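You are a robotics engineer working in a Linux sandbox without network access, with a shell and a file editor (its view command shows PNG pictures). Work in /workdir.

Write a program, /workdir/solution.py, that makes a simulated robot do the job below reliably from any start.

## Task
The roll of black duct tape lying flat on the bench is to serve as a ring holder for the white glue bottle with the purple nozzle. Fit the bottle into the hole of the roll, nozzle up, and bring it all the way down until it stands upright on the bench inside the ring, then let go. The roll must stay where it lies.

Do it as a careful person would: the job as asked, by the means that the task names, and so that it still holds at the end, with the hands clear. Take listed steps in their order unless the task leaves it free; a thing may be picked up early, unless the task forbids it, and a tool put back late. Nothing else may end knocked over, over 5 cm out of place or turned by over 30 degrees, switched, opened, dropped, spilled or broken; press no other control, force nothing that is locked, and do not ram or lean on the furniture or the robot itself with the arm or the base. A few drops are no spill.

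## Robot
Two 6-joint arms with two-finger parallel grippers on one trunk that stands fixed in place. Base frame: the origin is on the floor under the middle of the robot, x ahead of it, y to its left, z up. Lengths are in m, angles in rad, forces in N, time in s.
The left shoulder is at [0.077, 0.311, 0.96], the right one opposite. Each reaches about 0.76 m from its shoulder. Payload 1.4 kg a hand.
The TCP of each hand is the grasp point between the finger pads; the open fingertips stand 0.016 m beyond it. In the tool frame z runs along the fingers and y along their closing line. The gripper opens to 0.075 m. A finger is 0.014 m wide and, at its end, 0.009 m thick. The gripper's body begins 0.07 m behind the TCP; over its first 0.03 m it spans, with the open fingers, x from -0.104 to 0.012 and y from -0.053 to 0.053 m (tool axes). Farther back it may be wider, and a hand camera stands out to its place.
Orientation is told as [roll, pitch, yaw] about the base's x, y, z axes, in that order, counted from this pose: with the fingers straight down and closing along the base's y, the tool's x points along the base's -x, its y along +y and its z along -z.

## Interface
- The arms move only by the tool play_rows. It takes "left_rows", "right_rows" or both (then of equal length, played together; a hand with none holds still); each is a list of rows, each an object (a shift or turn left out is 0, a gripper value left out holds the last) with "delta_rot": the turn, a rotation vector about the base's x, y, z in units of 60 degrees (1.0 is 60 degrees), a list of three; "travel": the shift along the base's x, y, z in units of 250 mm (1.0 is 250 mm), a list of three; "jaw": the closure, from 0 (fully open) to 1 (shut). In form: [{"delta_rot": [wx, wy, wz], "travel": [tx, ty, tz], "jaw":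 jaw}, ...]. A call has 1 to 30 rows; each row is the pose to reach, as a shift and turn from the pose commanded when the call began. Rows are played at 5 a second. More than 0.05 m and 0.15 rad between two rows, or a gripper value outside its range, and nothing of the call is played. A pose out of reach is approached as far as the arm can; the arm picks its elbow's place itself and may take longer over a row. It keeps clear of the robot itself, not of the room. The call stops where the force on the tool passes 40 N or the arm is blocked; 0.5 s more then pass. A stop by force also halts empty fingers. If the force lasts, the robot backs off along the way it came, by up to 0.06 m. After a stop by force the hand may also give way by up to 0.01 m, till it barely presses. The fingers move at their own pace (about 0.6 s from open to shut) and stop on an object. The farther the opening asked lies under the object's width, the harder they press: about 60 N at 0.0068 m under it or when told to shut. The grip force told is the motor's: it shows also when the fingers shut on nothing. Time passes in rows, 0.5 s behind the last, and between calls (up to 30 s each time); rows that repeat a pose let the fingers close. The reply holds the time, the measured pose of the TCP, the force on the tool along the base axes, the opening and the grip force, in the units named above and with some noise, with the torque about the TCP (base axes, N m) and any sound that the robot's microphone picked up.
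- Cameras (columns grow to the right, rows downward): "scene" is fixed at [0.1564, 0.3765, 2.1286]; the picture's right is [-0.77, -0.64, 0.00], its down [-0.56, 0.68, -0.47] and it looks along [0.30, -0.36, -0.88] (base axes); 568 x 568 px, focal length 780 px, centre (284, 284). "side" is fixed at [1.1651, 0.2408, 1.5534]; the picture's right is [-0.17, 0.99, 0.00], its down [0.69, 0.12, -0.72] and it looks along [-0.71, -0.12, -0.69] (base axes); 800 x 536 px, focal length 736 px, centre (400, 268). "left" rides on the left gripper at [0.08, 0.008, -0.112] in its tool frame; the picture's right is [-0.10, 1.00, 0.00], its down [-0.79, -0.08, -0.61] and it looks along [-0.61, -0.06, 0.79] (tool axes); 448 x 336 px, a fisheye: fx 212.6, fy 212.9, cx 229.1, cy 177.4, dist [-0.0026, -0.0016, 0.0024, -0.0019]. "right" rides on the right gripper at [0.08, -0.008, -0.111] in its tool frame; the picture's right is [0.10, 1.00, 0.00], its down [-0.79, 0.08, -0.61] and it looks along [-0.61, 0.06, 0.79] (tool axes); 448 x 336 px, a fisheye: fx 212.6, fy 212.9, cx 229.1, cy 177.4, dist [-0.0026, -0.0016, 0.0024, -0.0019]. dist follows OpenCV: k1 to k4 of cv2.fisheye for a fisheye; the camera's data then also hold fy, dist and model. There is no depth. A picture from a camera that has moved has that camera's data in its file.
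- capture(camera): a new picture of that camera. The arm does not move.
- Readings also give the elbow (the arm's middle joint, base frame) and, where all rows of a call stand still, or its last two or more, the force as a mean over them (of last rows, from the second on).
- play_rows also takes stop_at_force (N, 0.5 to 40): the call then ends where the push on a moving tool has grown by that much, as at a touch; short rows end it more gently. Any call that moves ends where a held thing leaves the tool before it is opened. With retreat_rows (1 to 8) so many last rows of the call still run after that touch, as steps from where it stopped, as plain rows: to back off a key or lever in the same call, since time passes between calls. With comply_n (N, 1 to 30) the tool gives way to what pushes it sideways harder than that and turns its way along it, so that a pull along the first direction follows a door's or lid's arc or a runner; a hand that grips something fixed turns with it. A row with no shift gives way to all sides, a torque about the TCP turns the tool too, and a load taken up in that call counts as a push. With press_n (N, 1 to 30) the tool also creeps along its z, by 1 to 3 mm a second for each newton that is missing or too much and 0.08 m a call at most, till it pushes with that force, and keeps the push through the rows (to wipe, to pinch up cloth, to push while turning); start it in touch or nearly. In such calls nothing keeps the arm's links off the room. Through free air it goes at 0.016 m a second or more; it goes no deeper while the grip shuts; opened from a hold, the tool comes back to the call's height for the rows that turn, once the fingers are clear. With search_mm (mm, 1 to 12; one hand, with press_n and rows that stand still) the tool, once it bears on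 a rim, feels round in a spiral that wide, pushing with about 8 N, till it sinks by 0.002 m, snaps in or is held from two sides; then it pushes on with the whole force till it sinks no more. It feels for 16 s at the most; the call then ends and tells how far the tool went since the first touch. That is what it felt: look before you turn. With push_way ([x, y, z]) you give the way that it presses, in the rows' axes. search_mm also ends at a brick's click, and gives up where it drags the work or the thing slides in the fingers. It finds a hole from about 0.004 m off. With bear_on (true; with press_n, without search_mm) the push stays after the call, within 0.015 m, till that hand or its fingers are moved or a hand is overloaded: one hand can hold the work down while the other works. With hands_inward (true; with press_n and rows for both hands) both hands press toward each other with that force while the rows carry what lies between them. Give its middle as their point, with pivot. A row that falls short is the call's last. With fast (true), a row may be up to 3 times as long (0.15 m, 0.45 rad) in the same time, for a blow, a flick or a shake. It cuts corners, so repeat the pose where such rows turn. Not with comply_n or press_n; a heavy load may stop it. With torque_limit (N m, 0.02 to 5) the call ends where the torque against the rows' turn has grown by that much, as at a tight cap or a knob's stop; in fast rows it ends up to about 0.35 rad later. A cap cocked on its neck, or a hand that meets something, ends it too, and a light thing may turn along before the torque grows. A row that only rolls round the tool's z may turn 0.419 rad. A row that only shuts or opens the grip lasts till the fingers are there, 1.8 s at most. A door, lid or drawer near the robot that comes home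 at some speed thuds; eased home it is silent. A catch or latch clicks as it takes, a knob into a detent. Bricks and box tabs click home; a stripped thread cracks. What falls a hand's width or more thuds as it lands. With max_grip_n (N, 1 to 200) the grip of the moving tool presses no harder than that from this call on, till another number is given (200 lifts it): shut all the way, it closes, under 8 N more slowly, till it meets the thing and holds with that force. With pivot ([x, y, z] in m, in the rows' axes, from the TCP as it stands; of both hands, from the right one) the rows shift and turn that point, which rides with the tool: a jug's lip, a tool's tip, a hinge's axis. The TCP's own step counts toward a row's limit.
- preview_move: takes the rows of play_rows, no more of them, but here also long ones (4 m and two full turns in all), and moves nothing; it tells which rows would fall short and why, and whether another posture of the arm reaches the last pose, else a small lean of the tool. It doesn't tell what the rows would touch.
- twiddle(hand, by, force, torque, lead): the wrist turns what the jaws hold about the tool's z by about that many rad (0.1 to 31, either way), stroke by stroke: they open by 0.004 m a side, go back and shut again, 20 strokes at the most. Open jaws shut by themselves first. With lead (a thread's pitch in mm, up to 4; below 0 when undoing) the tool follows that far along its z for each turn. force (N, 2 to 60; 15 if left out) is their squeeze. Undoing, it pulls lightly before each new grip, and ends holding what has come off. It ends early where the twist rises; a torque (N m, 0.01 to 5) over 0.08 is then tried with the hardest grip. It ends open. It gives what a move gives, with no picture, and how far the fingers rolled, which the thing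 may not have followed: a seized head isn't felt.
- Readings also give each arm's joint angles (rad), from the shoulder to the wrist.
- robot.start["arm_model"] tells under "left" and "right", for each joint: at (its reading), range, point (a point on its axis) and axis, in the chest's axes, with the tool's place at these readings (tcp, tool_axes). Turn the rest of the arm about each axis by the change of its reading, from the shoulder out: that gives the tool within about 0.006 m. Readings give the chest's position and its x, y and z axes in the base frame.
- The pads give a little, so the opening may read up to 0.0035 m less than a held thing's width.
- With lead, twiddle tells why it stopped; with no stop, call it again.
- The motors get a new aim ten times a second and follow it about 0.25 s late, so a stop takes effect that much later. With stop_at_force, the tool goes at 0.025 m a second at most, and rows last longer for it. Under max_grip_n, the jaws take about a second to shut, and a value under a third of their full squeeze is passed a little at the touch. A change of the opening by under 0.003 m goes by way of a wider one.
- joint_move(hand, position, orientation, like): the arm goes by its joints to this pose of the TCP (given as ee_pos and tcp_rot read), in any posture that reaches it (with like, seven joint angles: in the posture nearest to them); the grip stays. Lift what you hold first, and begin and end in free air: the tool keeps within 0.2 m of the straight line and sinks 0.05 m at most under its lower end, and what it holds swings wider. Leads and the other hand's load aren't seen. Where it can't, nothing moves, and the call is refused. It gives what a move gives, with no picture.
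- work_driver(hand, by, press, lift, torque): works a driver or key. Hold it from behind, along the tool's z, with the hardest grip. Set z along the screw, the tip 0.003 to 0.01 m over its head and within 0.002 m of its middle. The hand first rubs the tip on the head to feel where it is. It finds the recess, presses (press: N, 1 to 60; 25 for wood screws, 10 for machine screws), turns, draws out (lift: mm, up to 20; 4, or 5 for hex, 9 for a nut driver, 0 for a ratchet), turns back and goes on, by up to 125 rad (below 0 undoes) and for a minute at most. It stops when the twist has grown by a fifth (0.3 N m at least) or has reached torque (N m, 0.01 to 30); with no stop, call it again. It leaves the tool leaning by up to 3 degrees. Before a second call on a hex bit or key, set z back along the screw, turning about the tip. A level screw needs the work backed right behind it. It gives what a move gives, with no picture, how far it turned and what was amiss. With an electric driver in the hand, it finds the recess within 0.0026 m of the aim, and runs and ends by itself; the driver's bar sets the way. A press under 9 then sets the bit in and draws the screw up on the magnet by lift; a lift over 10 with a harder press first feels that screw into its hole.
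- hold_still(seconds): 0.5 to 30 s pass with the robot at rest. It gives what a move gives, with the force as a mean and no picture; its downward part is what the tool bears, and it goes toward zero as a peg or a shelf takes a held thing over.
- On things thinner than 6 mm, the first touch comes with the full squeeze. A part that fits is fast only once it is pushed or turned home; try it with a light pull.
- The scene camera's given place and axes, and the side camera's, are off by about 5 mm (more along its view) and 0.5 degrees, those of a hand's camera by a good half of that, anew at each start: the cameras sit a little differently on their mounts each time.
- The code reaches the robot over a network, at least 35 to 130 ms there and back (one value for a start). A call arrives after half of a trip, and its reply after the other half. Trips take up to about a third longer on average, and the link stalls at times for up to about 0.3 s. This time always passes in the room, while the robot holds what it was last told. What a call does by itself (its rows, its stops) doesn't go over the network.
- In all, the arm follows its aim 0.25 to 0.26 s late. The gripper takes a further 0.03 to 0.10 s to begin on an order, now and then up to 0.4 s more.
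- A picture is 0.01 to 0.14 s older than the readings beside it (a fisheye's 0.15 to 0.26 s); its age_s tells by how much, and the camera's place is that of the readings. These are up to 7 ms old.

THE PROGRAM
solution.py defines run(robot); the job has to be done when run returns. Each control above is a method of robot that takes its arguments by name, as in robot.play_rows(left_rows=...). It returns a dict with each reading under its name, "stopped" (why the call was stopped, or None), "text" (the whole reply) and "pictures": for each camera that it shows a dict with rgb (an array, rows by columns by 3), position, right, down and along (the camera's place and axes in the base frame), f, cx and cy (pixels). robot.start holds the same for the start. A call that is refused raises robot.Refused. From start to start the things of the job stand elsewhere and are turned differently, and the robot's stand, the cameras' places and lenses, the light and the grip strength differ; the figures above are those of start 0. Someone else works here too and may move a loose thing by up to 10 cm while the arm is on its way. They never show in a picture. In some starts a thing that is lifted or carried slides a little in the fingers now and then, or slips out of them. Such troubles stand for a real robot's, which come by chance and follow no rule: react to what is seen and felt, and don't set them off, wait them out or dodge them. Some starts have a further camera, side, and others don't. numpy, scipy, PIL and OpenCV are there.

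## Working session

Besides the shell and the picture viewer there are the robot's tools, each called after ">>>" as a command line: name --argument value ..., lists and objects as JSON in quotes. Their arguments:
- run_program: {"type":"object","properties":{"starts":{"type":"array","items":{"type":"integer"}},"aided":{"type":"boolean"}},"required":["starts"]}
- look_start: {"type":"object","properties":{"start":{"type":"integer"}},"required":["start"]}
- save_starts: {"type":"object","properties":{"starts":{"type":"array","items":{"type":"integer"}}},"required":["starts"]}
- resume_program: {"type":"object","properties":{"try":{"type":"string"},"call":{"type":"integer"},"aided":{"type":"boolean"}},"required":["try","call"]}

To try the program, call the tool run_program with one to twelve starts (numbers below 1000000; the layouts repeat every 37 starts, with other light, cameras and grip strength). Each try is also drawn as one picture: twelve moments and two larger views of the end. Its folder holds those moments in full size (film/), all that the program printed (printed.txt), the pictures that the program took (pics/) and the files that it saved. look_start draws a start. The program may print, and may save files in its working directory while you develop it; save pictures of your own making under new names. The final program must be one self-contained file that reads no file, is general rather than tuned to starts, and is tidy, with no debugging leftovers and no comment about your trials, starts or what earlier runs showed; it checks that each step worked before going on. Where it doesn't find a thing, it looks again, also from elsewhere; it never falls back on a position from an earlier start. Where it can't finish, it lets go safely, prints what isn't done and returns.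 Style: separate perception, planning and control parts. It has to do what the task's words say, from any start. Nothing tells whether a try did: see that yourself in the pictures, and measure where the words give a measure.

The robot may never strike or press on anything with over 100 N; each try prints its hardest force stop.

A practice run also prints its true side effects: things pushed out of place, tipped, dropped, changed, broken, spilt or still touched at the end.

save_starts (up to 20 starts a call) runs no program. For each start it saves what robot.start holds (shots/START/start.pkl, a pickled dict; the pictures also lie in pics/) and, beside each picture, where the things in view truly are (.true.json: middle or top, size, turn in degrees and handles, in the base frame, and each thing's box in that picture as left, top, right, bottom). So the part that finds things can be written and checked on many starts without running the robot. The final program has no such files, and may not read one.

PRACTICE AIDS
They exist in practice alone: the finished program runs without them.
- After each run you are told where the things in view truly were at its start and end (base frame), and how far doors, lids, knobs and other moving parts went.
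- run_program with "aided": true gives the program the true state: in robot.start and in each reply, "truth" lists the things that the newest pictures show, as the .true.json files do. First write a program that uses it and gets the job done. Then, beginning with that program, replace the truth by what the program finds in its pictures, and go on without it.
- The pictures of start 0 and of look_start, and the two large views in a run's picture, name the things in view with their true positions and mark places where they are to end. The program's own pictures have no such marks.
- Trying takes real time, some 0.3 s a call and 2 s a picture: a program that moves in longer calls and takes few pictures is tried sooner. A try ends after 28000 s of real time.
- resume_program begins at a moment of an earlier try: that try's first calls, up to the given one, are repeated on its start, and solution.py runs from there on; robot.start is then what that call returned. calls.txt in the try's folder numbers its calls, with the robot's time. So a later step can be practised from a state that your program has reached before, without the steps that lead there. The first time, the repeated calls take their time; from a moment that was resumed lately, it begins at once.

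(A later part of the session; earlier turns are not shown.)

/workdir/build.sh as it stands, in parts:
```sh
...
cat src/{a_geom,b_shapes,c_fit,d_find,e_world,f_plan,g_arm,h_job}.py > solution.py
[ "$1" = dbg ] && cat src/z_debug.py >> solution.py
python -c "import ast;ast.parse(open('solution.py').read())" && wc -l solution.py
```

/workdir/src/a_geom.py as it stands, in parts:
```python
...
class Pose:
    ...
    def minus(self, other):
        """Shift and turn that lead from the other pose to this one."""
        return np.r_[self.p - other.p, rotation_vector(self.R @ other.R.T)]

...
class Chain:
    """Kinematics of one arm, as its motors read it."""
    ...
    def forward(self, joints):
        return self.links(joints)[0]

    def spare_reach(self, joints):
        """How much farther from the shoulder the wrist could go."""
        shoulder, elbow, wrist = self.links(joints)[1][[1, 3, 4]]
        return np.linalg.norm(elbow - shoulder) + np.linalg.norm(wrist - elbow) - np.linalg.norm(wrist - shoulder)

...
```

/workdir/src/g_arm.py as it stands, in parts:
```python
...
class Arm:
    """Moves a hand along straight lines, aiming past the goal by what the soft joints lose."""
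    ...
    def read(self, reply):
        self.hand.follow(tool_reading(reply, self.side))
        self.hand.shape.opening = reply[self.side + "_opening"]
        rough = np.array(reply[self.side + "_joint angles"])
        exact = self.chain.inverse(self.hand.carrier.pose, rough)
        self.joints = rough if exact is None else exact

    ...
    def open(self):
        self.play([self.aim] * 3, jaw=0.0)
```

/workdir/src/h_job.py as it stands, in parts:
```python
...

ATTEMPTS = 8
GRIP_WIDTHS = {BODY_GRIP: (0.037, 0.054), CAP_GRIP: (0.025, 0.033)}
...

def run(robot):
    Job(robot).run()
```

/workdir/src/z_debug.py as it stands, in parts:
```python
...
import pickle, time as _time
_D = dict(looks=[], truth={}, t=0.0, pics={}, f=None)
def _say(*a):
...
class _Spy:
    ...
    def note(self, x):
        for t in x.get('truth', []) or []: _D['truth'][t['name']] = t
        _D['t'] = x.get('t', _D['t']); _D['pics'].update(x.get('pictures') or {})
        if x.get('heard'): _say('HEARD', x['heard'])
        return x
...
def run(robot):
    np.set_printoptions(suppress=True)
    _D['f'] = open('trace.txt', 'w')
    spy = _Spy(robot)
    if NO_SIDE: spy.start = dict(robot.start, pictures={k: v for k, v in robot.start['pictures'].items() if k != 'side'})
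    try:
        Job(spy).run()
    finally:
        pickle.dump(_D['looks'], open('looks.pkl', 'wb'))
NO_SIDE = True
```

```bash
cd /workdir && cut -c1-200 runs/009_start21/trace.txt | tail -42; echo; cut -c1-200 runs/009_start6/trace.txt | tail -50
```

```text
   0.0 find_things 
   0.0    true [0.623, 0.141, 0.887] -156.0 0 [0.683, -0.059, 0.825] op [0.075, 0.075]
   0.0 do_transfer left h0.084 dip20 15>-29
   9.7 pick_up 
  12.8 look0 0.55/206 0.67/95 0.60/97 0.59/219 off [-56.4 202.2   0.4] err [3.5 2.5 0.9] yaw -3 tilt 0.2/0  l:d1.00 17.4mm 4.4 r:d1.00 16.4mm 4.5
  17.3 look1 0.50/264 0.68/94 0.58/93 0.59/220 off [-56.2 203.3   0.4] err [3.8 3.6 0.9] yaw -3 tilt 0.2/0  l:d0.40 2.1mm 1.2 r:d0.10 0.2mm 0.0
  20.8 look2 0.46/261 0.57/49 0.56/60 0.60/218 off [-56.2 203.6  -0.2] err [3.8 3.7 0.3] yaw -3 tilt 0.0/0  l:d0.34 2.3mm 0.2 r:d0.10 0.1mm 0.0
  27.0 look3 0.45/243 0.67/46 0.55/65 0.61/224 off [-53.3 203.8  12.3] err [ 4.2  5.9 -1.2] yaw -3 tilt 0.3/0  l:d0.31 4.5mm 1.2 r:d0.10 0.1mm 0.1
  27.0    true [0.625, 0.139, 0.901] -158.0 0 [0.683, -0.059, 0.825] op [0.0414, 0.075]
  35.2 look4 0.47/245 0.71/113 0.56/87 0.59/217 off [-42.3 152.7  13.7] err [ 3.6  5.5 -1.9] yaw -3 tilt 1.1/2  l:d0.51 4.8mm 1.4 r:d0.10 0.2mm 0.2
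  43.6 look5 0.45/246 0.60/86 0.47/120 0.53/214 off [-28.9 100.2  12.8] err [ 2.5  3.2 -1.8] yaw -5 tilt 2.0/2  l:d0.51 2.9mm 1.8 r:d0.10 0.1mm 0.1
  43.6 insert 
  48.5 look6 0.45/242 0.66/118 0.53/139 0.56/218 off [-27.4  94.8  68.5] err [ 2.2  1.4 -0. ] yaw -3 tilt 1.0/0  l:d0.29 2.6mm 1.6 r:d0.10 0.2mm 0.1
  59.1 look7 0.43/243 0.57/197 0.53/175 0.63/168 off [-4.6 -0.6 63.7] err [-0.1 -0.   0.2] yaw -3 tilt 0.5/1  l:d0.44 4.0mm 1.2 r:d0.10 0.3mm 0.1
  64.7 look8 0.43/244 0.57/215 0.54/169 0.63/165 off [-3.  -0.8 61.4] err [ 0.4 -0.8 -0.1] yaw -3 tilt 0.3/0  l:d0.17 1.3mm 0.1 r:d0.10 0.4mm 0.1
  68.2 look9 0.40/248 0.56/215 0.48/176 0.59/167 off [-2.8 -1.3 62.4] err [-1.2  0.2 -3.1] yaw -2 tilt 0.4/1  l:d0.16 3.7mm 0.5 r:d0.10 1.4mm 0.3
  70.5 look10 0.48/191 0.06/109 0.18/131 0.64/153 off [-3.3 -3.6 30.4] err [ -3.5  -3.1 -40.3] yaw -3 tilt 3.9/1  l:d0.23 7.4mm 0.9 r:d0.10 0.5mm 0.1
  70.5  ! insert the bottle does not come to hang over the middle of the hole
  70.5  ! do_transfer the bottle does not come to hang over the middle of the hole
  70.5 let_go 
  70.5 look11 0.45/220 0.09/144 0.33/157 0.63/158 off [ 0.2 -1.6 44. ] err [ 2.8 -3.2  0.5] yaw -2 tilt 1.1/2  l:d0.16 4.7mm 0.7 r:d0.10 0.9mm 0.3
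  70.5 put_down_safely 
  70.5 set_down 
  76.0  ! set_down the hand is higher than it would be with the bottle hanging in it
  76.0    true [0.673, -0.053, 0.912] 157.0 2 [0.674, -0.054, 0.825] op [0.0415, 0.075]
  76.0  ! put_down_safely the hand is higher than it would be with the bottle hanging in it
  76.0    true [0.673, -0.053, 0.912] 157.0 2 [0.674, -0.054, 0.825] op [0.0415, 0.075]
  76.0 release 
  81.2    true [0.673, -0.053, 0.887] 158.0 0 [0.671, -0.052, 0.825] op [0.0751, 0.075]
  87.9 find_things 
  87.9    true [0.673, -0.053, 0.887] 158.0 0 [0.671, -0.052, 0.825] op [0.0751, 0.075]

 125.7 look16 0.58/134 0.47/177 0.53/232 0.00/0 off [50.  65.6 19.4] err [-1.8  4.5  2.9] yaw -2 tilt 0.1/1  l:d0.10 0.1mm 0.1 r:d0.38 4.1mm 0.9
 125.7 set_down 
 129.8    true [0.694, -0.041, 0.888] 151.0 1 [0.641, -0.101, 0.825] op [0.075, 0.0288]
 129.8 look17 0.50/138 0.47/174 0.50/231 0.58/28 off [50.4 65.   3.6] err [-3.1  6.8  3. ] yaw -1 tilt 1.2/1  l:d0.10 0.4mm 0.1 r:d0.32 3.2mm 1.5
 129.8 release 
 135.5    true [0.693, -0.04, 0.887] 151.0 0 [0.641, -0.101, 0.825] op [0.075, 0.0748]
 135.5 look18 0.53/166 0.48/174 0.48/158 0.52/175 off [51.5 63.7  0.7] err [0.1 2.2 1.2] yaw -1 tilt 0.5/0  l:d0.10 0.3mm 0.1 r:d0.46 9.1mm 2.2
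 135.5 do_transfer right h0.084 dip20 -8>9
 139.5 pick_up 
 141.7 look19 0.39/139 0.48/111 0.53/224 0.44/189 off [52.4 61.4 -0. ] err [0.5 0.4 0.5] yaw -1 tilt 0.0/0  l:d0.43 7.5mm 0.7 r:d0.88 12.3mm 3.4
 146.2 look20 0.40/121 0.58/59 0.48/265 0.59/135 off [52.3 61.5  0.9] err [0.3 0.7 1.4] yaw -1 tilt 0.1/0  l:d0.10 0.2mm 0.1 r:d0.39 3.8mm 1.6
 149.8 look21 0.35/79 0.44/98 0.37/295 0.55/85 off [53.7 59.7  1.3] err [ 1.6 -0.8  1.8] yaw -1 tilt 0.4/0  l:d0.10 0.1mm 0.1 r:d0.34 3.8mm 0.3
 156.0 look22 0.38/83 0.48/90 0.44/279 0.51/92 off [54.  59.2 12.3] err [ 3.6 -1.6  0.8] yaw -0 tilt 0.7/1  l:d0.10 0.4mm 0.1 r:d0.32 4.7mm 1.6
 156.0    true [0.692, -0.041, 0.899] 151.0 1 [0.641, -0.101, 0.825] op [0.075, 0.0484]
 162.9 look23 0.48/86 0.46/99 0.39/236 0.47/90 off [46.8 57.5 15.3] err [0.5 1.4 1.8] yaw 0 tilt 0.9/1  l:d0.10 0.3mm 0.1 r:d0.31 4.5mm 1.4
 165.7 insert 
 169.3 look24 0.55/89 0.48/188 0.42/294 0.00/17 off [52.3 59.8 68.1] err [-1.7  2.6  0.6] yaw -0 tilt 0.1/0  l:d0.34 5.1mm 1.3 r:d0.27 0.6mm 0.3
 173.0  ! insert the grip closed from 0.048 m to 0.043 m
 173.0  ! do_transfer the grip closed from 0.048 m to 0.043 m
 173.0 let_go 
 173.0 look25 0.54/114 0.48/174 0.39/278 0.30/104 off [33.3 44.6 68.4] err [-0.5  1.5 -0.1] yaw 0 tilt 1.6/1  l:d0.10 0.5mm 0.1 r:d0.17 1.6mm 0.7
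 173.0 put_down_safely 
 179.7 set_down 
 186.3    true [0.691, -0.047, 0.888] 179.0 0 [0.639, -0.104, 0.825] op [0.075, 0.0428]
 186.3    true [0.691, -0.047, 0.888] 179.0 0 [0.639, -0.104, 0.825] op [0.075, 0.0428]
 186.3 release 
 190.5    true [0.691, -0.047, 0.887] 179.0 0 [0.639, -0.104, 0.825] op [0.075, 0.075]
 197.3 find_things 
 197.3    true [0.691, -0.047, 0.887] 179.0 0 [0.639, -0.104, 0.825] op [0.075, 0.075]
 197.3 do_transfer right h0.084 dip25 12>18
 204.4 pick_up 
 207.7 look26 0.58/164 0.46/174 0.51/170 0.41/275 off [52.8 57.1 -0.2] err [0.8 0.1 0.3] yaw -0 tilt 0.1/0  l:d1.00 1.9mm 0.6 r:d1.00 7.6mm 1.2
 212.2 look27 0.58/162 0.55/113 0.46/212 0.67/176 off [52.3 57.4  0.3] err [0.3 0.5 0.8] yaw -1 tilt 0.1/0  l:d0.10 0.1mm 0.1 r:d0.37 3.4mm 0.9
 215.5 look28 0.56/74 0.46/168 0.47/190 0.53/96 off [52.3 57.6  0.2] err [0.3 0.8 0.7] yaw -0 tilt 0.1/0  l:d0.10 0.2mm 0.0 r:d0.34 2.3mm 0.6
 220.7 look29 0.54/97 0.45/172 0.44/190 0.42/143 off [52.9 56.6 12.9] err [-0.9  0.2  0.4] yaw -0 tilt 0.7/0  l:d0.10 0.5mm 0.2 r:d0.31 3.2mm 1.1
 220.7    true [0.692, -0.048, 0.9] 179.0 0 [0.639, -0.105, 0.825] op [0.075, 0.0438]
 224.4 look30 0.58/113 0.44/173 0.44/177 0.46/213 off [51.6 56.8 18.5] err [ 0.3  0.2 -1. ] yaw -1 tilt 1.6/1  l:d0.10 0.2mm 0.2 r:d0.20 2.1mm 1.7
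 224.4 insert 
 228.2 look31 0.54/105 0.47/188 0.43/258 0.00/0 off [54.1 56.4 71.5] err [-1.8  0.8  1. ] yaw 0 tilt 0.7/1  l:d0.10 0.9mm 0.4 r:d0.27 0.9mm 0.4
 237.8 look32 0.56/134 0.48/178 0.45/252 0.57/136 off [ 2.4  1.  70.2] err [ 0.3 -1.5 -0.3] yaw 0 tilt 0.3/1  l:d0.10 0.2mm 0.0 r:d0.41 2.4mm 0.5
 242.1 look33 0.55/131 0.51/166 0.43/255 0.55/139 off [-1.9  1.  69.1] err [ 0.3 -1.2 -0.4] yaw -0 tilt 0.2/1  l:d0.10 0.2mm 0.0 r:d0.15 0.9mm 0.1
 247.3 look34 0.57/134 0.53/146 0.43/255 0.58/164 off [-1.9 -0.  64.4] err [ 0.3 -0.7 -0.1] yaw -0 tilt 0.2/1  l:d0.10 0.1mm 0.1 r:d0.15 1.5mm 0.1
 253.1 look35 0.56/113 0.39/142 0.43/220 0.63/242 off [-1.4 -1.6 37.9] err [ 0.7 -0.2 -0.6] yaw -0 tilt 0.7/0  l:d0.10 0.5mm 0.0 r:d0.25 1.9mm 0.3
 259.6 look36 0.44/79 0.52/138 0.43/149 0.67/126 off [-2.  -1.1 11.2] err [ 0.1 -0.7 -0.3] yaw -0 tilt 0.3/1  l:d0.10 0.1mm 0.1 r:d0.25 0.6mm 0.3
 259.6 set_down 
 263.1    true [0.63, -0.109, 0.888] -174.0 0 [0.632, -0.108, 0.825] op [0.075, 0.0438]
 263.1 look37 0.39/71 0.53/146 0.40/124 0.62/150 off [-3.6 -2.4 -0.3] err [-0.6 -0.8 -0.8] yaw 1 tilt 0.7/0  l:d0.10 0.7mm 0.4 r:d0.31 3.6mm 1.3
 263.1 release 
 268.3    true [0.631, -0.11, 0.887] -174.0 0 [0.632, -0.108, 0.825] op [0.075, 0.0746]
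 268.3 look38 0.50/110 0.54/145 0.37/143 0.71/116 off [-2.  -2.6  0.2] err [-0.7  0.2  0.7] yaw 0 tilt 0.6/0  l:d0.10 0.3mm 0.1 r:d0.46 2.9mm 0.6
```

```bash
cd /workdir && grep -v " look" runs/009_start9/trace.txt | cut -c1-170; python3 -c "
import pickle,numpy as np
s=pickle.load(open('shots/0/start.pkl','rb'))
for k,v in s['arm_model']['right'].items(): print(k,np.round(np.array(v),4).tolist())
print(s.keys())
"
```

```text
   0.0 find_things 
   0.0    true [0.686, 0.209, 0.887] 156.0 0 [0.683, -0.109, 0.825] op [0.0749, 0.075]
   0.0 do_transfer left h0.141 dip15 -48>-6
  10.4 pick_up 
  28.9  ! pick_up the grip closed from 0.029 m to 0.008 m
  28.9    true [0.69, 0.208, 0.888] 160.0 1 [0.683, -0.109, 0.825] op [0.0078, 0.075]
  28.9  ! do_transfer the grip closed from 0.029 m to 0.008 m
  28.9 let_go 
  28.9 put_down_safely 
  28.9    true [0.69, 0.208, 0.888] 160.0 1 [0.683, -0.109, 0.825] op [0.0078, 0.075]
  28.9 release 
  37.2    true [0.689, 0.206, 0.887] 159.0 0 [0.683, -0.109, 0.825] op [0.075, 0.075]
  43.0 find_things 
  43.0    true [0.689, 0.206, 0.887] 159.0 0 [0.683, -0.109, 0.825] op [0.075, 0.075]
  43.0 do_transfer left h0.141 dip15 -48>-6
  52.2 pick_up 
  69.3    true [0.689, 0.206, 0.899] 159.0 0 [0.683, -0.109, 0.825] op [0.0289, 0.075]
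  75.7  ! do_transfer the left arm was stopped: stopped in row 4 (left hand): the held thing left the tool; the commanded pose is now the measured one
  75.7 let_go 
  75.7 put_down_safely 
  75.7    true [0.69, 0.143, 0.888] 171.0 3 [0.683, -0.109, 0.825] op [0.0076, 0.075]
  75.7 release 
  85.3    true [0.691, 0.148, 0.887] 171.0 0 [0.683, -0.109, 0.825] op [0.0748, 0.075]
  91.0 find_things 
  91.0    true [0.691, 0.148, 0.887] 171.0 0 [0.683, -0.109, 0.825] op [0.0748, 0.075]
  91.0 do_transfer left h0.141 dip15 -43>-16
 101.2 pick_up 
 119.3  ! pick_up the left arm was stopped: stopped in row 6 (left hand): the held thing left the tool; the commanded pose is now the measured one
 119.3    true [0.691, 0.146, 0.887] 170.0 0 [0.683, -0.109, 0.825] op [0.0002, 0.075]
 119.3  ! do_transfer the left arm was stopped: stopped in row 6 (left hand): the held thing left the tool; the commanded pose is now the measured one
 119.3 let_go 
 119.3 release 
 125.1    true [0.691, 0.146, 0.887] 170.0 0 [0.683, -0.109, 0.825] op [0.0745, 0.075]
 130.8 find_things 
 130.8    true [0.691, 0.146, 0.887] 170.0 0 [0.683, -0.109, 0.825] op [0.0745, 0.075]
 130.8 do_transfer left h0.141 dip15 -43>-16
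 138.9 pick_up 
 155.5    true [0.693, 0.146, 0.901] 170.0 1 [0.683, -0.109, 0.825] op [0.029, 0.075]
 170.7 set_down 
 175.6    true [0.685, -0.013, 0.888] -163.0 0 [0.683, -0.109, 0.825] op [0.029, 0.075]
 175.6 release 
 182.0    true [0.685, -0.014, 0.887] -163.0 0 [0.683, -0.109, 0.825] op [0.075, 0.075]
 182.0 do_transfer right h0.084 dip20 15>17
 186.5 pick_up 
 203.2    true [0.684, -0.017, 0.904] -163.0 1 [0.683, -0.109, 0.825] op [0.075, 0.0409]
 207.8 insert 
 232.2  ! insert the bottle has not gone into the hole
 232.2  ! do_transfer the bottle has not gone into the hole
 232.2 let_go 
 232.2 put_down_safely 
 243.3 set_down 
 250.3    true [0.681, -0.026, 0.888] -172.0 0 [0.683, -0.109, 0.825] op [0.075, 0.0409]
 250.3    true [0.681, -0.026, 0.888] -172.0 0 [0.683, -0.109, 0.825] op [0.075, 0.0409]
 250.3 release 
 254.6    true [0.681, -0.026, 0.887] -172.0 0 [0.683, -0.109, 0.825] op [0.075, 0.0746]
 261.1 find_things 
 261.1    true [0.681, -0.026, 0.887] -172.0 0 [0.683, -0.109, 0.825] op [0.075, 0.0746]
 261.1 do_transfer right h0.084 dip25 14>17
 266.9 pick_up 
 283.5    true [0.679, -0.031, 0.905] -172.0 1 [0.683, -0.109, 0.825] op [0.075, 0.0414]
 286.0 insert 
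 304.2  ! insert the bottle does not come to hang over the middle of the hole
 304.2  ! do_transfer the bottle does not come to hang over the middle of the hole
 304.2 let_go 
 304.2 put_down_safely 
 315.1 set_down 
 316.7  ! set_down the hand is higher than it would be with the bottle hanging in it
 316.7    true [0.676, -0.036, 0.967] -177.0 1 [0.683, -0.109, 0.825] op [0.075, 0.0414]
 316.7  ! put_down_safely the hand is higher than it would be with the bottle hanging in it
 316.7    true [0.676, -0.036, 0.967] -177.0 1 [0.683, -0.109, 0.825] op [0.075, 0.0414]
 316.7 release 
 321.9    true [0.657, -0.03, 0.887] -177.0 0 [0.683, -0.109, 0.825] op [0.075, 0.0749]
 328.4 find_things 
 328.4    true [0.657, -0.03, 0.887] -177.0 0 [0.683, -0.109, 0.825] op [0.075, 0.0749]
 328.4 do_transfer right h0.084 dip25 14>17
 336.9 pick_up 
 355.2    true [0.655, -0.035, 0.907] -177.0 1 [0.683, -0.109, 0.825] op [0.075, 0.0434]
 358.2 insert 
 387.0 set_down 
 390.9    true [0.68, -0.118, 0.888] -178.0 1 [0.679, -0.112, 0.825] op [0.075, 0.0434]
 390.9 release 
 396.6    true [0.679, -0.12, 0.887] -178.0 0 [0.679, -0.112, 0.825] op [0.075, 0.0751]
at [0.7233, 0.2002, 0.0, 1.5141, 1.4151, 1.5712, 0.7219]
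range [[-2.5831, 3.0194], [-1.5359, 2.0595], [0.0, 0.0], [0.0349, 3.0543], [-1.5359, 1.5359], [0.0349, 3.1067], [-2.0595, 2.0595]]
point [[0.06, -0.3, -0.0409], [0.075, -0.2867, 0.0], [0.075, -0.2867, 0.0], [0.1143, -0.252, 0.2587], [0.3026, -0.0858, 0.283], [0.3329, -0.0591, 0.2095], [0.3036, -0.085, 0.1738]]
axis [[0.0, 0.0, 1.0], [-0.6618, 0.7497, 0.0], [0.0, 0.0, 0.0], [-0.6618, 0.7497, 0.0], [-0.6618, 0.7497, 0.0], [-0.7496, -0.6618, -0.0121], [0.0093, 0.0078, -0.9999]]Traceback (most recent call last):
    return bound(*args, **kwds)
numpy._core._exceptions._UFuncOutputCastingError: Cannot cast ufunc 'multiply' output from dtype('float64') to dtype('bool') with casting rule 'same_kind'

During handling of the above exception, another exception occurred:

Traceback (most recent call last):
  File "<string>", line 4, in <module>
    for k,v in s['arm_model']['right'].items(): print(k,np.round(np.array(v),4).tolist())
                                                        ~~~~~~~~^^^^^^^^^^^^^^^
numpy._core._exceptions._UFuncOutputCastingError: Cannot cast ufunc 'multiply' output from dtype('float64') to dtype('bool') with casting rule 'same_kind'
```

```bash
cd /workdir && python3 - <<'E'
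s=open('src/z_debug.py').read()
s=s.replace('''def run(robot):
    np.set''','''_play = Arm.play
def _p(self, aims, jaw=None, **o):
    j0, a0 = self.joints.copy(), np.array(self.aim)
    try:
        return _play(self, aims, jaw, **o)
    finally:
        r = _D['reply']
        _D['plays'].append(dict(t=_D['t'], side=self.side, j0=j0, a0=a0, aims=np.array(aims), j=self.joints.copy(), load=self.load, turning=self.turning.copy(),
            jaw=jaw, opening=self.opening, F=r[self.side + '_wrist_force'], T=r[self.side + '_ft_torque'], stopped=r['stopped'], text=r['text'], raw=r[self.side + '_joint angles'], ff=r[self.side + '_finger_force']))
Arm.play = _p
def run(robot):
    np.set''')
s=s.replace("_D = dict(looks=[],","_D = dict(plays=[], looks=[],")
s=s.replace("        if x.get('heard')","        if 'left_wrist_force' in x: _D['reply'] = x\n        if x.get('heard')")
s=s.replace("        pickle.dump(_D['looks'], open('looks.pkl', 'wb'))","        pickle.dump(_D['looks'], open('looks.pkl', 'wb')); pickle.dump((_D['plays'], {k: v for k, v in robot.start.items() if k != 'pictures'}), open('plays.pkl', 'wb'))")
open('src/z_debug.py','w').write(s)
E
sed -i 's/^ATTEMPTS = 8/ATTEMPTS = 4/' src/h_job.py; ./build.sh dbg; cat build.sh; du -sh runs; df -h /workdir | tail -1
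```

```text
1347 solution.py
#!/bin/bash
cd /workdir
cat src/{a_geom,b_shapes,c_fit,d_find,e_world,f_plan,g_arm,h_job}.py > solution.py
[ "$1" = dbg ] && cat src/z_debug.py >> solution.py
python -c "import ast;ast.parse(open('solution.py').read())" && wc -l solution.py
702M	runs
/dev/vda        252G  2.3G   79G   3% /
```

>>> run_program --starts '[0,13,9]' --aided true

```text
start 0: the program ran to its end; ended at 215 s after 118 calls; force stops 0; side effects: none; picture: runs/010_start0/film.png
truly, at the start (base frame, m): glue bottle middle [0.666, 0.082, 0.887], turned 83.0 degrees; strand board bench top middle [1.067, -0.45, 0.791], turned -90.0 degrees; duct tape roll middle [0.706, -0.068, 0.825], turned -52.0 degrees
truly, at the end (base frame, m): glue bottle middle [0.686, 0.022, 0.887], turned 28.0 degrees; strand board bench top middle [1.067, -0.45, 0.791], turned -90.0 degrees; duct tape roll middle [0.706, -0.068, 0.825], turned -52.0 degrees; oil dish middle [0.205, -0.625, 0.82], turned -90.0 degrees; pencil middle [0.425, -0.655, 0.804], turned -98.0 degrees; paint brush middle [0.36, -0.68, 0.808], turned 94.0 degrees; pliers handle middle [0.654, -0.32, 0.809], turned to 0.0 degrees (shut 0.0, open 28.0); seam roller middle [0.62, -0.501, 0.812], turned -122.0 degrees; roller wheel middle [0.659, -0.438, 0.816], turned to -0.2 degrees (shut 0.0, open 360.0)
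truly, parts that move: pliers handle turns from 0 (shut) to 28 (open) degrees: 0 at the start, 0 to 0 on the way, 0 at the end; roller wheel turns from 0 (shut) to 360 (open) degrees: -0.2 at the start, -0.2 to -0.2 on the way, -0.2 at the end; tape release button slides from 0 (shut) to 3 (open) mm: -0 at the start, -0 to -0 on the way, -0 at the end
left h0.141 dip15 10>-44
Setback: the grip closed from 0.029 m to 0.023 m
left h0.141 dip15 10>-44
right h0.084 dip20 27>19
Setback: the right arm was stopped: stopped in row 6 (right hand): the arm was blocked; the commanded pose is now the measured one
right h0.084 dip20 27>19
Setback: the right arm was stopped: stopped in row 7 (right hand): the arm was blocked; the commanded pose is now the measured one
right h0.084 dip20 27>19
Setback: the right arm was stopped: stopped in row 7 (right hand): the held thing left the tool; the commanded pose is now the measured one
Not done: the bottle does not stand inside the roll.

start 13: the program ran to its end; ended at 166 s after 122 calls; force stops 0; side effects: none; picture: runs/010_start13/film.png
truly, at the start (base frame, m): glue bottle middle [0.75, 0.158, 0.887], turned -122.0 degrees; strand board bench top middle [1.117, -0.45, 0.791], turned -90.0 degrees; duct tape roll middle [0.703, -0.151, 0.825], turned -52.0 degrees
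truly, at the end (base frame, m): glue bottle middle [0.709, -0.15, 0.887], turned -168.0 degrees; strand board bench top middle [1.117, -0.45, 0.791], turned -90.0 degrees; duct tape roll middle [0.707, -0.15, 0.825], turned -52.0 degrees; oil dish middle [0.255, -0.625, 0.82], turned -90.0 degrees; paint brush middle [0.41, -0.68, 0.808], turned 94.0 degrees; pencil middle [0.475, -0.655, 0.804], turned -98.0 degrees; seam roller middle [0.669, -0.501, 0.812], turned -122.0 degrees
truly, parts that move: pliers handle turns from 0 (shut) to 28 (open) degrees: 0 at the start, 0 to 0 on the way, 0 at the end; roller wheel turns from 0 (shut) to 360 (open) degrees: -0.2 at the start, -0.2 to -0.2 on the way, -0.2 at the end; tape release button slides from 0 (shut) to 3 (open) mm: -0 at the start, -0 to -0 on the way, -0 at the end
left h0.141 dip5 9>-28
Setback: the grip closed from 0.029 m to 0.008 m
left h0.141 dip5 9>-28
right h0.084 dip20 21>13
Done: the bottle stands upright on the bench inside the roll.

start 9: the program ran to its end; ended at 182 s after 133 calls; force stops 0; side effects: none; picture: runs/010_start9/film.png
truly, at the start (base frame, m): glue bottle middle [0.686, 0.209, 0.887], turned 156.0 degrees; strand board bench top middle [1.067, -0.4, 0.791], turned -90.0 degrees; duct tape roll middle [0.683, -0.109, 0.825], turned -52.0 degrees
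truly, at the end (base frame, m): glue bottle middle [0.683, -0.108, 0.887], turned -167.0 degrees; strand board bench top middle [1.067, -0.4, 0.791], turned -90.0 degrees; duct tape roll middle [0.684, -0.109, 0.825], turned -52.0 degrees; oil dish middle [0.205, -0.575, 0.82], turned -90.0 degrees; paint brush middle [0.36, -0.63, 0.808], turned 94.0 degrees; pencil middle [0.425, -0.605, 0.804], turned -98.0 degrees; seam roller middle [0.619, -0.451, 0.812], turned -122.0 degrees; beeswax block middle [0.275, -0.69, 0.811], turned -78.0 degrees; roller wheel middle [0.658, -0.389, 0.816], turned to -0.2 degrees (shut 0.0, open 360.0); eraser middle [0.475, -0.68, 0.806], turned -65.0 degrees; pliers handle middle [0.654, -0.27, 0.809], turned to 0.0 degrees (shut 0.0, open 28.0)
truly, parts that move: pliers handle turns from 0 (shut) to 28 (open) degrees: 0 at the start, 0 to 0 on the way, 0 at the end; roller wheel turns from 0 (shut) to 360 (open) degrees: -0.2 at the start, -0.2 to -0.2 on the way, -0.2 at the end; measuring tape slides from 0 (shut) to 50 (open) mm: 50 at the start, 44 to 50 on the way, 50 at the end; tape release button slides from 0 (shut) to 3 (open) mm: -0 at the start, -0 to -0 on the way, -0 at the end
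left h0.141 dip15 -48>-6
right h0.084 dip25 25>27
Setback: the hand is higher than it would be with the bottle hanging in it
While letting go: the right arm cannot reach that far
right h0.084 dip25 24>17
Done: the bottle stands upright on the bench inside the roll.
```

```bash
cd /workdir && cat > pl.py <<'E'
import sys,pickle,numpy as np
np.set_printoptions(suppress=True,linewidth=200,precision=3)
exec(open('src/a_geom.py').read())
run=sys.argv[1]; t0,t1=map(float,sys.argv[2:4])
P,S=pickle.load(open(f'runs/{run}/plays.pkl','rb'))
C={s:Chain(S,s) for s in('left','right')}
I=[0,1,3,4,5,6]
for p in P:
    if not t0<=p['t']<=t1: continue
    c=C[p['side']]; a=p['aims'][-1]; d=c.forward(p['j']).minus(c.forward(a))
    print(f"{p['t']:6.1f} {p['side'][0]} n{len(p['aims'])} L{p['load']:.1f} op{p['opening']:.4f} p",c.forward(p['j']).p,'j',p['j'][I].round(2),'j-aim',(1000*(p['j']-a))[I].round().astype(int),'turn',p['turning'][I].astype(int),'dp',(1000*d[:3]).round().astype(int),f"sp{1000*c.spare_reach(p['j']):.0f}/{1000*c.spare_reach(a):.0f}",'F',p['F'],'STOP' if p['stopped'] else '')
E
python pl.py 010_start0 0 220 | cut -c1-200
```

```text
   8.3 r n11 L0.0 op0.0751 p [ 0.582 -0.188  0.96 ] j [ 0.11  0.5   1.46  0.4   1.13 -0.41] j-aim [  3 -10   1   8   5   3] turn [-1  1 -1 -1 -1 -1] dp [-2  1  3] sp93/93 F [-0.7, 1.2, 0.4] 
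  12.2 l n16 L0.0 op0.0748 p [0.549 0.054 1.008] j [ 0.67  0.43  1.7  -0.17  2.38  0.29] j-aim [ -3 -10  10   8  -3   9] turn [ 1  1 -1 -1  1 -1] dp [-2  2  0] sp132/130 F [-5.9, 4.5, -0.1] 
  16.9 l n10 L0.0 op0.0748 p [0.614 0.077 0.931] j [ 0.54  0.68  1.58 -0.27  2.22  0.26] j-aim [  5 -14  16   0   8   6] turn [-1  1 -1 -1 -1 -1] dp [-4  0  2] sp112/109 F [-3.9, 2.0, 0.7] 
  20.1 l n8 L0.0 op0.0748 p [0.688 0.09  0.924] j [ 0.45  0.93  1.15 -0.1   2.16  0.23] j-aim [  3 -21  24 -14   0   4] turn [-1  1 -1  1 -1 -1] dp [-3 -1  5] sp53/50 F [-6.5, 2.7, 0.0] 
  24.5 l n4 L0.0 op0.0291 p [0.689 0.09  0.923] j [ 0.45  0.94  1.14 -0.09  2.16  0.22] j-aim [  2 -14  14  -6  -1   0] turn [-1  1 -1  1 -1 -1] dp [-2  0  4] sp52/50 F [-4.4, 1.5, -0.2] 
  26.3 l n6 L3.0 op0.0230 p [0.694 0.088 0.951] j [ 0.45  0.92  1.1  -0.08  2.16  0.22] j-aim [ 1 36  8 19 -7  1] turn [ 0 -1 -1  1  0  0] dp [ -3   0 -31] sp47/46 F [3.6, -0.7, -3.0] 
  30.8 l n2 L0.0 op0.0076 p [0.695 0.088 0.964] j [ 0.45  0.9   1.11 -0.1   2.17  0.23] j-aim [ -1   2 -12  -5   2  -2] turn [ 0 -1  1 -1  1  1] dp [2 0 5] sp48/49 F [9.9, -5.1, 1.4] 
  32.4 l n3 L0.0 op0.0746 p [0.694 0.089 0.96 ] j [ 0.45  0.9   1.12 -0.09  2.17  0.23] j-aim [-1  1 -3 -3 -1 -4] turn [ 0 -1  1 -1  1  1] dp [1 0 1] sp49/49 F [4.2, -0.5, 0.0] 
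  35.2 l n11 L0.0 op0.0746 p [0.584 0.071 0.987] j [ 0.59  0.52  1.64 -0.19  2.3   0.29] j-aim [ -4  15   0 -12  -6  -4] turn [ 1 -1  1  1  1  1] dp [ 2  0 -6] sp121/121 F [1.9, -1.3, -0.7] 
  38.5 l n13 L0.0 op0.0746 p [0.306 0.364 1.023] j [-0.42 -0.29  1.93  1.13  1.14 -0.82] j-aim [  6 -11  21 -16  11  12] turn [-1  1 -1  1 -1 -1] dp [-1 -1 -3] sp173/169 F [-1.2, -1.3, -2.0] 
  41.6 r n12 L0.0 op0.0751 p [ 0.29  -0.354  1.059] j [-0.47 -0.44  1.93  1.17  1.04 -0.85] j-aim [ 4  8  2 -1  8 -1] turn [-1 -1 -1  1 -1 -1] dp [ 0 -1 -3] sp173/173 F [1.0, 1.3, -1.6] 
  49.7 r n11 L0.0 op0.0751 p [ 0.568 -0.185  0.973] j [ 0.12  0.38  1.64  0.24  1.14 -0.38] j-aim [ -4 -13   7   5   3  -5] turn [ 1  1 -1 -1 -1  1] dp [-2 -3  3] sp121/119 F [-5.6, -1.4, -0.6] 
  53.0 l n13 L0.0 op0.0746 p [0.558 0.063 1.   ] j [ 0.64  0.45  1.65 -0.08  2.34  0.33] j-aim [ -4 -14  15   7  -5   2] turn [ 1  1 -1 -1  1  1] dp [-3  4  0] sp124/121 F [-2.5, 2.1, 0.6] 
  57.2 l n9 L0.0 op0.0746 p [0.614 0.076 0.931] j [ 0.54  0.68  1.57 -0.26  2.23  0.25] j-aim [  5 -10   7   9   9   2] turn [-1  1 -1 -1 -1 -1] dp [-3  0  2] sp110/109 F [-5.7, 2.6, 0.9] 
  60.9 l n8 L0.0 op0.0746 p [0.689 0.09  0.925] j [ 0.45  0.93  1.16 -0.11  2.15  0.22] j-aim [  1 -21  23 -14  -3   0] turn [-1  1 -1  1 -1 -1] dp [-2  0  6] sp53/51 F [-8.2, 3.7, -0.6] 
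  65.0 l n4 L0.0 op0.0292 p [0.69  0.09  0.925] j [ 0.45  0.93  1.14 -0.1   2.15  0.22] j-aim [  2 -15  10  -5   0  -1] turn [-1  1 -1  1 -1 -1] dp [-1 -1  6] sp52/51 F [-6.8, 2.7, 0.4] 
  66.8 l n6 L3.0 op0.0292 p [0.69  0.089 0.939] j [ 0.45  0.91  1.13 -0.07  2.15  0.22] j-aim [  0  36  34  30 -12   0] turn [ 0 -1 -1  1  0  0] dp [ -8   2 -44] sp50/46 F [-1.2, -0.2, -5.3] 
  69.5 l n4 L3.0 op0.0292 p [0.691 0.083 0.94 ] j [ 0.44  0.9   1.16 -0.11  2.08  0.18] j-aim [ 5 40  7 57  2  9] turn [-1 -1  1 -1 -1 -1] dp [ -8   0 -40] sp53/53 F [3.8, -3.4, -3.0] 
  71.0 l n4 L3.0 op0.0292 p [0.693 0.078 0.94 ] j [ 0.43  0.89  1.17 -0.14  1.99  0.15] j-aim [ 4 38  8 59  2  6] turn [-1 -1  1 -1 -1 -1] dp [ -8   1 -40] sp55/54 F [11.1, -4.8, -3.7] 
  72.4 l n4 L3.0 op0.0292 p [0.695 0.072 0.937] j [ 0.42  0.89  1.18 -0.16  1.91  0.11] j-aim [ 4  9 10 58 -2  5] turn [-1  1  1 -1 -1 -1] dp [ -9   0 -22] sp56/55 F [0.5, -0.3, -0.8] 
  73.9 l n4 L3.0 op0.0292 p [0.697 0.066 0.939] j [ 0.41  0.9   1.18 -0.17  1.83  0.08] j-aim [ 4  9 29 55  3  3] turn [-1  1 -1 -1 -1 -1] dp [-11   2 -31] sp56/53 F [-4.1, 1.5, -2.5] 
  75.3 l n4 L3.0 op0.0292 p [0.699 0.061 0.94 ] j [ 0.4   0.9   1.17 -0.17  1.74  0.05] j-aim [ 4  8 24 49  5  6] turn [-1  1 -1  1 -1 -1] dp [-10   1 -27] sp55/52 F [-7.2, 2.7, -2.4] 
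  76.7 l n4 L3.0 op0.0292 p [0.7   0.055 0.941] j [ 0.39  0.91  1.15 -0.16  1.66  0.02] j-aim [ 5  6 26 49  8  8] turn [-1  1 -1  1 -1 -1] dp [-10   1 -27] sp53/50 F [-7.2, 2.7, -3.1] 
  78.2 l n4 L3.0 op0.0292 p [0.702 0.049 0.941] j [ 0.38  0.92  1.13 -0.15  1.58 -0.01] j-aim [ 6  7 22 54 11  4] turn [-1  1 -1  1 -1 -1] dp [-10   1 -27] sp50/47 F [-5.8, 1.8, -2.6] 
  79.6 l n4 L3.0 op0.0292 p [0.702 0.044 0.942] j [ 0.36  0.93  1.1  -0.14  1.49 -0.03] j-aim [ 5  1 33 45 11  8] turn [-1  1 -1  1 -1 -1] dp [-10   2 -26] sp47/44 F [-5.6, 2.4, -2.0] 
  81.0 l n4 L3.0 op0.0292 p [0.704 0.038 0.941] j [ 0.35  0.96  1.05 -0.11  1.41 -0.06] j-aim [ 4  6 26 50  8  9] turn [-1  1 -1  1 -1 -1] dp [-10   1 -27] sp42/39 F [-13.0, 2.9, -2.1] 
  82.5 l n4 L3.0 op0.0292 p [0.705 0.032 0.941] j [ 0.34  0.99  0.99 -0.08  1.32 -0.09] j-aim [ 4  7 24 49  9  5] turn [-1  1 -1  1 -1 -1] dp [ -9   1 -26] sp36/34 F [-2.2, -0.5, -1.4] 
  83.9 l n4 L3.0 op0.0292 p [0.707 0.027 0.941] j [ 0.33  1.03  0.92 -0.03  1.24 -0.13] j-aim [ 4  8 22 49 12  2] turn [-1  1 -1  1 -1 -1] dp [ -8   2 -26] sp29/27 F [-8.3, 2.5, -2.7] 
  85.3 l n4 L3.0 op0.0292 p [0.707 0.021 0.941] j [ 0.32  1.07  0.83  0.03  1.16 -0.16] j-aim [ 5  6 24 49 14  7] turn [-1  1 -1  1 -1 -1] dp [ -8   1 -25] sp22/20 F [-9.0, 2.0, -3.3] 
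  88.3 l n4 L3.0 op0.0292 p [0.699 0.027 0.93 ] j [ 0.31  1.03  0.97 -0.07  1.13 -0.11] j-aim [ 3 46  0 65  9 -5] turn [-1 -1  1 -1 -1  1] dp [ -7   1 -44] sp34/34 F [9.3, -2.7, -3.4] 
  89.9 l n5 L0.0 op0.0292 p [0.699 0.026 0.925] j [ 0.31  1.03  0.98 -0.1   1.13 -0.11] j-aim [  1 -19  -4  -1  -2   0] turn [ 0  1  1 -1  0  0] dp [ 1 -1 15] sp35/35 F [-4.1, 1.3, 3.1] 
  92.9 l n3 L0.0 op0.0750 p [0.698 0.026 0.92 ] j [ 0.31  1.04  0.98 -0.1   1.13 -0.11] j-aim [  1 -13  -2   1  -3   1] turn [ 0  1  1 -1  0  0] dp [ 0 -1  9] sp35/35 F [-2.9, 0.8, 0.2] 
  95.8 l n11 L0.0 op0.0750 p [0.618 0.102 0.949] j [ 0.21  0.6   1.64 -0.29  1.04 -0.15] j-aim [  6  16 -10  13  11   6] turn [-1 -1  1 -1 -1 -1] dp [ 0 -2 -8] sp122/124 F [5.2, -1.3, -0.5] 
  99.0 l n5 L0.0 op0.0750 p [0.486 0.13  0.949] j [ 0.29  0.23  1.85  0.28  1.26 -0.23] j-aim [-5 12 -8 -8 -6  0] turn [ 1 -1  1  1  1 -1] dp [ 4  0 -1] sp159/161 F [5.1, -1.0, 0.4] 
 100.8 r n6 L0.0 op0.0751 p [ 0.557 -0.031  0.961] j [ 0.52  0.43  1.91 -0.49  1.64 -0.  ] j-aim [ -6 -15  -3  10 -11  -3] turn [ 1  1  1 -1  1  1] dp [ 1 -1  7] sp170/171 F [-0.6, -1.1, 2.3] 
 104.9 r n7 L0.0 op0.0751 p [ 0.601 -0.006  0.912] j [ 0.5   0.7   1.73 -0.59  1.59  0.04] j-aim [  4 -13   9  11   4  -3] turn [-1  1 -1 -1 -1  1] dp [-3  0  2] sp136/135 F [-3.6, -1.9, 1.2] 
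 108.5 r n8 L0.0 op0.0751 p [0.669 0.032 0.907] j [ 0.5   0.98  1.22 -0.37  1.6   0.05] j-aim [ -2 -17  16 -12  -8  -1] turn [ 1  1 -1  1  1  1] dp [-1 -1  7] sp61/59 F [-5.8, -4.1, 0.7] 
 112.5 r n4 L0.0 op0.0408 p [0.669 0.033 0.907] j [ 0.5   0.98  1.21 -0.37  1.6   0.05] j-aim [ -1 -15  10  -7  -6   0] turn [ 1  1 -1  1  1  1] dp [-1  0  7] sp60/59 F [-4.2, -2.3, 1.0] 
 114.8 r n6 L3.0 op0.0408 p [0.667 0.03  0.909] j [ 0.5   0.97  1.2  -0.31  1.61  0.05] j-aim [-1 50 27 79  3  4] turn [ 0 -1 -1  1  0 -1] dp [-11  -7 -64] sp58/55 F [-0.8, -0.1, -0.1] STOP
 118.9 r n2 L0.0 op0.0408 p [0.669 0.03  0.908] j [ 0.5   0.98  1.2  -0.31  1.6   0.05] j-aim [  2 -14   9  -4   5   5] turn [-1  1 -1  0 -1 -1] dp [-1  0  7] sp58/57 F [-7.2, -4.0, -0.1] 
 120.3 r n3 L0.0 op0.0749 p [0.67  0.03  0.911] j [ 0.5   0.98  1.19 -0.32  1.6   0.04] j-aim [  0 -14   7 -16  -3   2] turn [-1  1 -1  0 -1 -1] dp [ 1  1 10] sp58/57 F [-3.9, -2.6, 0.6] 
 123.2 r n11 L0.0 op0.0749 p [ 0.575 -0.016  0.951] j [ 0.51  0.53  1.85 -0.56  1.6   0.05] j-aim [ -3  13 -19 -11  -6  -5] turn [ 1 -1  1 -1  1  1] dp [5 2 4] sp159/162 F [4.9, 1.9, -0.4] 
 125.8 l n10 L0.0 op0.0750 p [0.295 0.361 1.034] j [-0.44 -0.31  1.89  1.21  1.11 -0.81] j-aim [  2   5  13 -20   2   7] turn [-1 -1 -1  1 -1 -1] dp [ 2  1 -4] sp167/164 F [-0.5, -1.7, -2.7] 
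 129.6 r n15 L0.0 op0.0749 p [ 0.295 -0.342  1.081] j [-0.47 -0.39  1.81  1.25  0.96 -0.8 ] j-aim [ -2  -4 -25   4 -26  11] turn [-1  1 -1  1 -1 -1] dp [ 2  3 10] sp152/156 F [0.6, 2.5, -1.8] 
 137.1 l n11 L0.0 op0.0750 p [0.487 0.122 0.947] j [ 0.31  0.26  1.82  0.31  1.26 -0.23] j-aim [ -7   3  -2   7 -12  -7] turn [ 1  1 -1 -1  1  1] dp [ 0  2 -1] sp152/153 F [-3.7, 2.1, -0.6] 
 140.6 r n14 L0.0 op0.0749 p [ 0.551 -0.032  0.991] j [ 0.5   0.36  1.95 -0.52  1.6   0.04] j-aim [ -3 -19  -1 -13  -2  -5] turn [ 1  1 -1 -1  1  1] dp [ 2 -1 14] sp177/177 F [-0.5, -1.1, 1.5] 
 145.0 r n9 L0.0 op0.0749 p [ 0.601 -0.005  0.923] j [ 0.51  0.68  1.75 -0.65  1.61  0.04] j-aim [ -3 -20   9 -24  -5  -7] turn [ 1  1 -1 -1  1  1] dp [ 2 -1 13] sp141/139 F [-3.1, -2.3, 2.2] 
 148.7 r n8 L0.0 op0.0749 p [0.669 0.029 0.921] j [ 0.5   0.95  1.26 -0.43  1.6   0.04] j-aim [  3 -21   9 -44   4  -7] turn [-1  1 -1  1 -1  1] dp [ 3  3 20] sp66/65 F [-6.5, -2.6, 0.8] 
 151.1 r n2 L0.0 op0.0749 p [0.668 0.027 0.916] j [ 0.5   0.95  1.27 -0.43  1.61  0.04] j-aim [  2 -19  -8 -35  -2  -3] turn [0 1 1 1 1 1] dp [ 5  4 24] sp67/68 F [-0.2, -0.7, 1.4] 
 153.7 r n4 L0.0 op0.0406 p [0.668 0.027 0.914] j [ 0.5   0.95  1.27 -0.42  1.61  0.04] j-aim [  2 -18  -9 -28  -4  -3] turn [0 1 1 1 1 1] dp [ 4  5 22] sp67/68 F [-0.7, -1.3, 1.5] 
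 156.2 r n7 L3.0 op0.0406 p [0.667 0.028 0.919] j [ 0.5   0.95  1.25 -0.37  1.61  0.04] j-aim [-3 58 12 72 -8  1] turn [ 1 -1 -1  1  1 -1] dp [ -7  -5 -61] sp64/62 F [0.4, -0.1, -0.6] STOP
 160.8 r n2 L0.0 op0.0406 p [0.667 0.028 0.916] j [ 0.5   0.95  1.25 -0.37  1.61  0.04] j-aim [  0 -15  16 -14   2   2] turn [ 0  1 -1  1  0  0] dp [-1 -1  6] sp64/62 F [-6.0, -3.2, 0.4] 
 162.2 r n3 L0.0 op0.0748 p [0.671 0.03  0.926] j [ 0.5   0.95  1.23 -0.39  1.61  0.04] j-aim [  1 -15   2 -33   2   1] turn [ 0  1 -1  1  0  0] dp [ 3  2 17] sp62/62 F [-2.4, -1.5, 0.8] 
 165.1 r n11 L0.0 op0.0748 p [ 0.577 -0.017  0.975] j [ 0.51  0.5   1.87 -0.63  1.63  0.04] j-aim [ -2   5 -21 -22   1  -4] turn [ 1 -1  1 -1  1  1] dp [ 7  2 12] sp162/166 F [4.7, 1.1, -1.1] 
 167.9 l n11 L0.0 op0.0750 p [0.295 0.363 1.035] j [-0.45 -0.28  1.87  1.23  1.1  -0.84] j-aim [ -6  14  -4   9  -3 -12] turn [-1 -1 -1  1 -1 -1] dp [ 0  1 -2] sp162/163 F [-1.2, -1.2, -3.5] 
 171.6 r n15 L0.0 op0.0748 p [ 0.299 -0.342  1.089] j [-0.47 -0.39  1.8   1.24  0.96 -0.78] j-aim [ -9  -3 -49   7 -41  16] turn [-1  1 -1  1 -1 -1] dp [ 5  3 18] sp148/157 F [-0.3, 2.1, -2.0] 
 179.6 l n11 L0.0 op0.0750 p [0.488 0.124 0.947] j [ 0.3   0.27  1.81  0.32  1.24 -0.24] j-aim [-11  -4   3  12 -19 -12] turn [ 1  1 -1 -1  1  1] dp [-2  3  0] sp151/150 F [-0.5, 1.3, -0.1] 
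 183.1 r n14 L0.0 op0.0748 p [ 0.554 -0.034  0.999] j [ 0.5   0.35  1.95 -0.55  1.61  0.04] j-aim [ -5 -21  -2 -37  -2  -5] turn [ 1  1 -1 -1  1  1] dp [ 4 -1 20] sp178/178 F [-3.1, -3.2, 0.3] 
 188.2 r n10 L0.0 op0.0748 p [ 0.601 -0.005  0.932] j [ 0.51  0.67  1.77 -0.67  1.64  0.04] j-aim [ -2 -25   9 -45   2  -5] turn [ 1  1 -1 -1  1  1] dp [ 4  0 21] sp143/142 F [-3.5, -2.8, 1.1] 
 191.3 r n7 L0.0 op0.0748 p [0.668 0.028 0.929] j [ 0.5   0.93  1.29 -0.45  1.6   0.05] j-aim [  6 -26  10 -61  11   0] turn [-1  1 -1  1 -1  1] dp [ 3  4 27] sp69/68 F [-5.6, -3.0, -0.3] 
 194.0 r n3 L0.0 op0.0748 p [0.667 0.025 0.922] j [ 0.5   0.93  1.3  -0.45  1.6   0.04] j-aim [  8 -24  -2 -57  12   2] turn [-1  1  1  1 -1 -1] dp [ 5  7 30] sp70/71 F [-1.5, -0.4, 1.3] 
 196.6 r n4 L0.0 op0.0410 p [0.665 0.024 0.918] j [ 0.5   0.93  1.3  -0.44  1.6   0.04] j-aim [  6 -24   2 -50   7   1] turn [-1  1  1  1 -1 -1] dp [ 4  5 26] sp71/71 F [-2.4, 0.2, 1.3] 
 199.1 r n7 L3.0 op0.0149 p [0.678 0.031 0.99 ] j [ 0.5   0.89  1.24 -0.49  1.6   0.03] j-aim [ -1  17 -25 -23  -3   2] turn [ 0 -1 -1  1  0 -1] dp [5 2 6] sp63/66 F [-0.7, -0.6, 1.1] STOP
 203.4 r n2 L0.0 op0.0148 p [0.677 0.033 0.99 ] j [ 0.5   0.88  1.24 -0.48  1.6   0.04] j-aim [ 0 -2 12 -7  4  1] turn [ 1  0 -1  1  0  0] dp [-1 -1 -3] sp63/62 F [-3.9, -2.6, -1.1] 
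 205.0 r n3 L0.0 op0.0745 p [0.677 0.033 0.99 ] j [ 0.5   0.88  1.24 -0.48  1.6   0.04] j-aim [-1 -2  9  0  0  1] turn [ 1  0 -1  1  0  0] dp [-1 -1 -3] sp63/62 F [-4.4, -2.3, -1.2] 
 207.9 r n11 L0.0 op0.0745 p [ 0.579 -0.018  1.019] j [ 0.5   0.43  1.86 -0.64  1.6   0.04] j-aim [ -5  15 -13  21  -8  -1] turn [ 1 -1  1 -1  1  0] dp [ 3 -1 -8] sp160/163 F [4.7, 2.5, -0.2] 
 210.8 l n11 L0.0 op0.0750 p [0.29  0.365 1.034] j [-0.47 -0.3   1.88  1.24  1.1  -0.85] j-aim [-16  11   0  15  -3 -21] turn [-1 -1 -1  1 -1 -1] dp [-3  3 -3] sp164/164 F [1.0, -1.3, -0.4] 
 214.5 r n15 L0.0 op0.0745 p [ 0.297 -0.344  1.072] j [-0.45 -0.38  1.84  1.23  1.   -0.78] j-aim [ 5 -5  8 -5  7  3] turn [-1  1 -1  1 -1 -1] dp [-1  0 -1] sp156/155 F [-1.3, 1.5, -2.7] 
```

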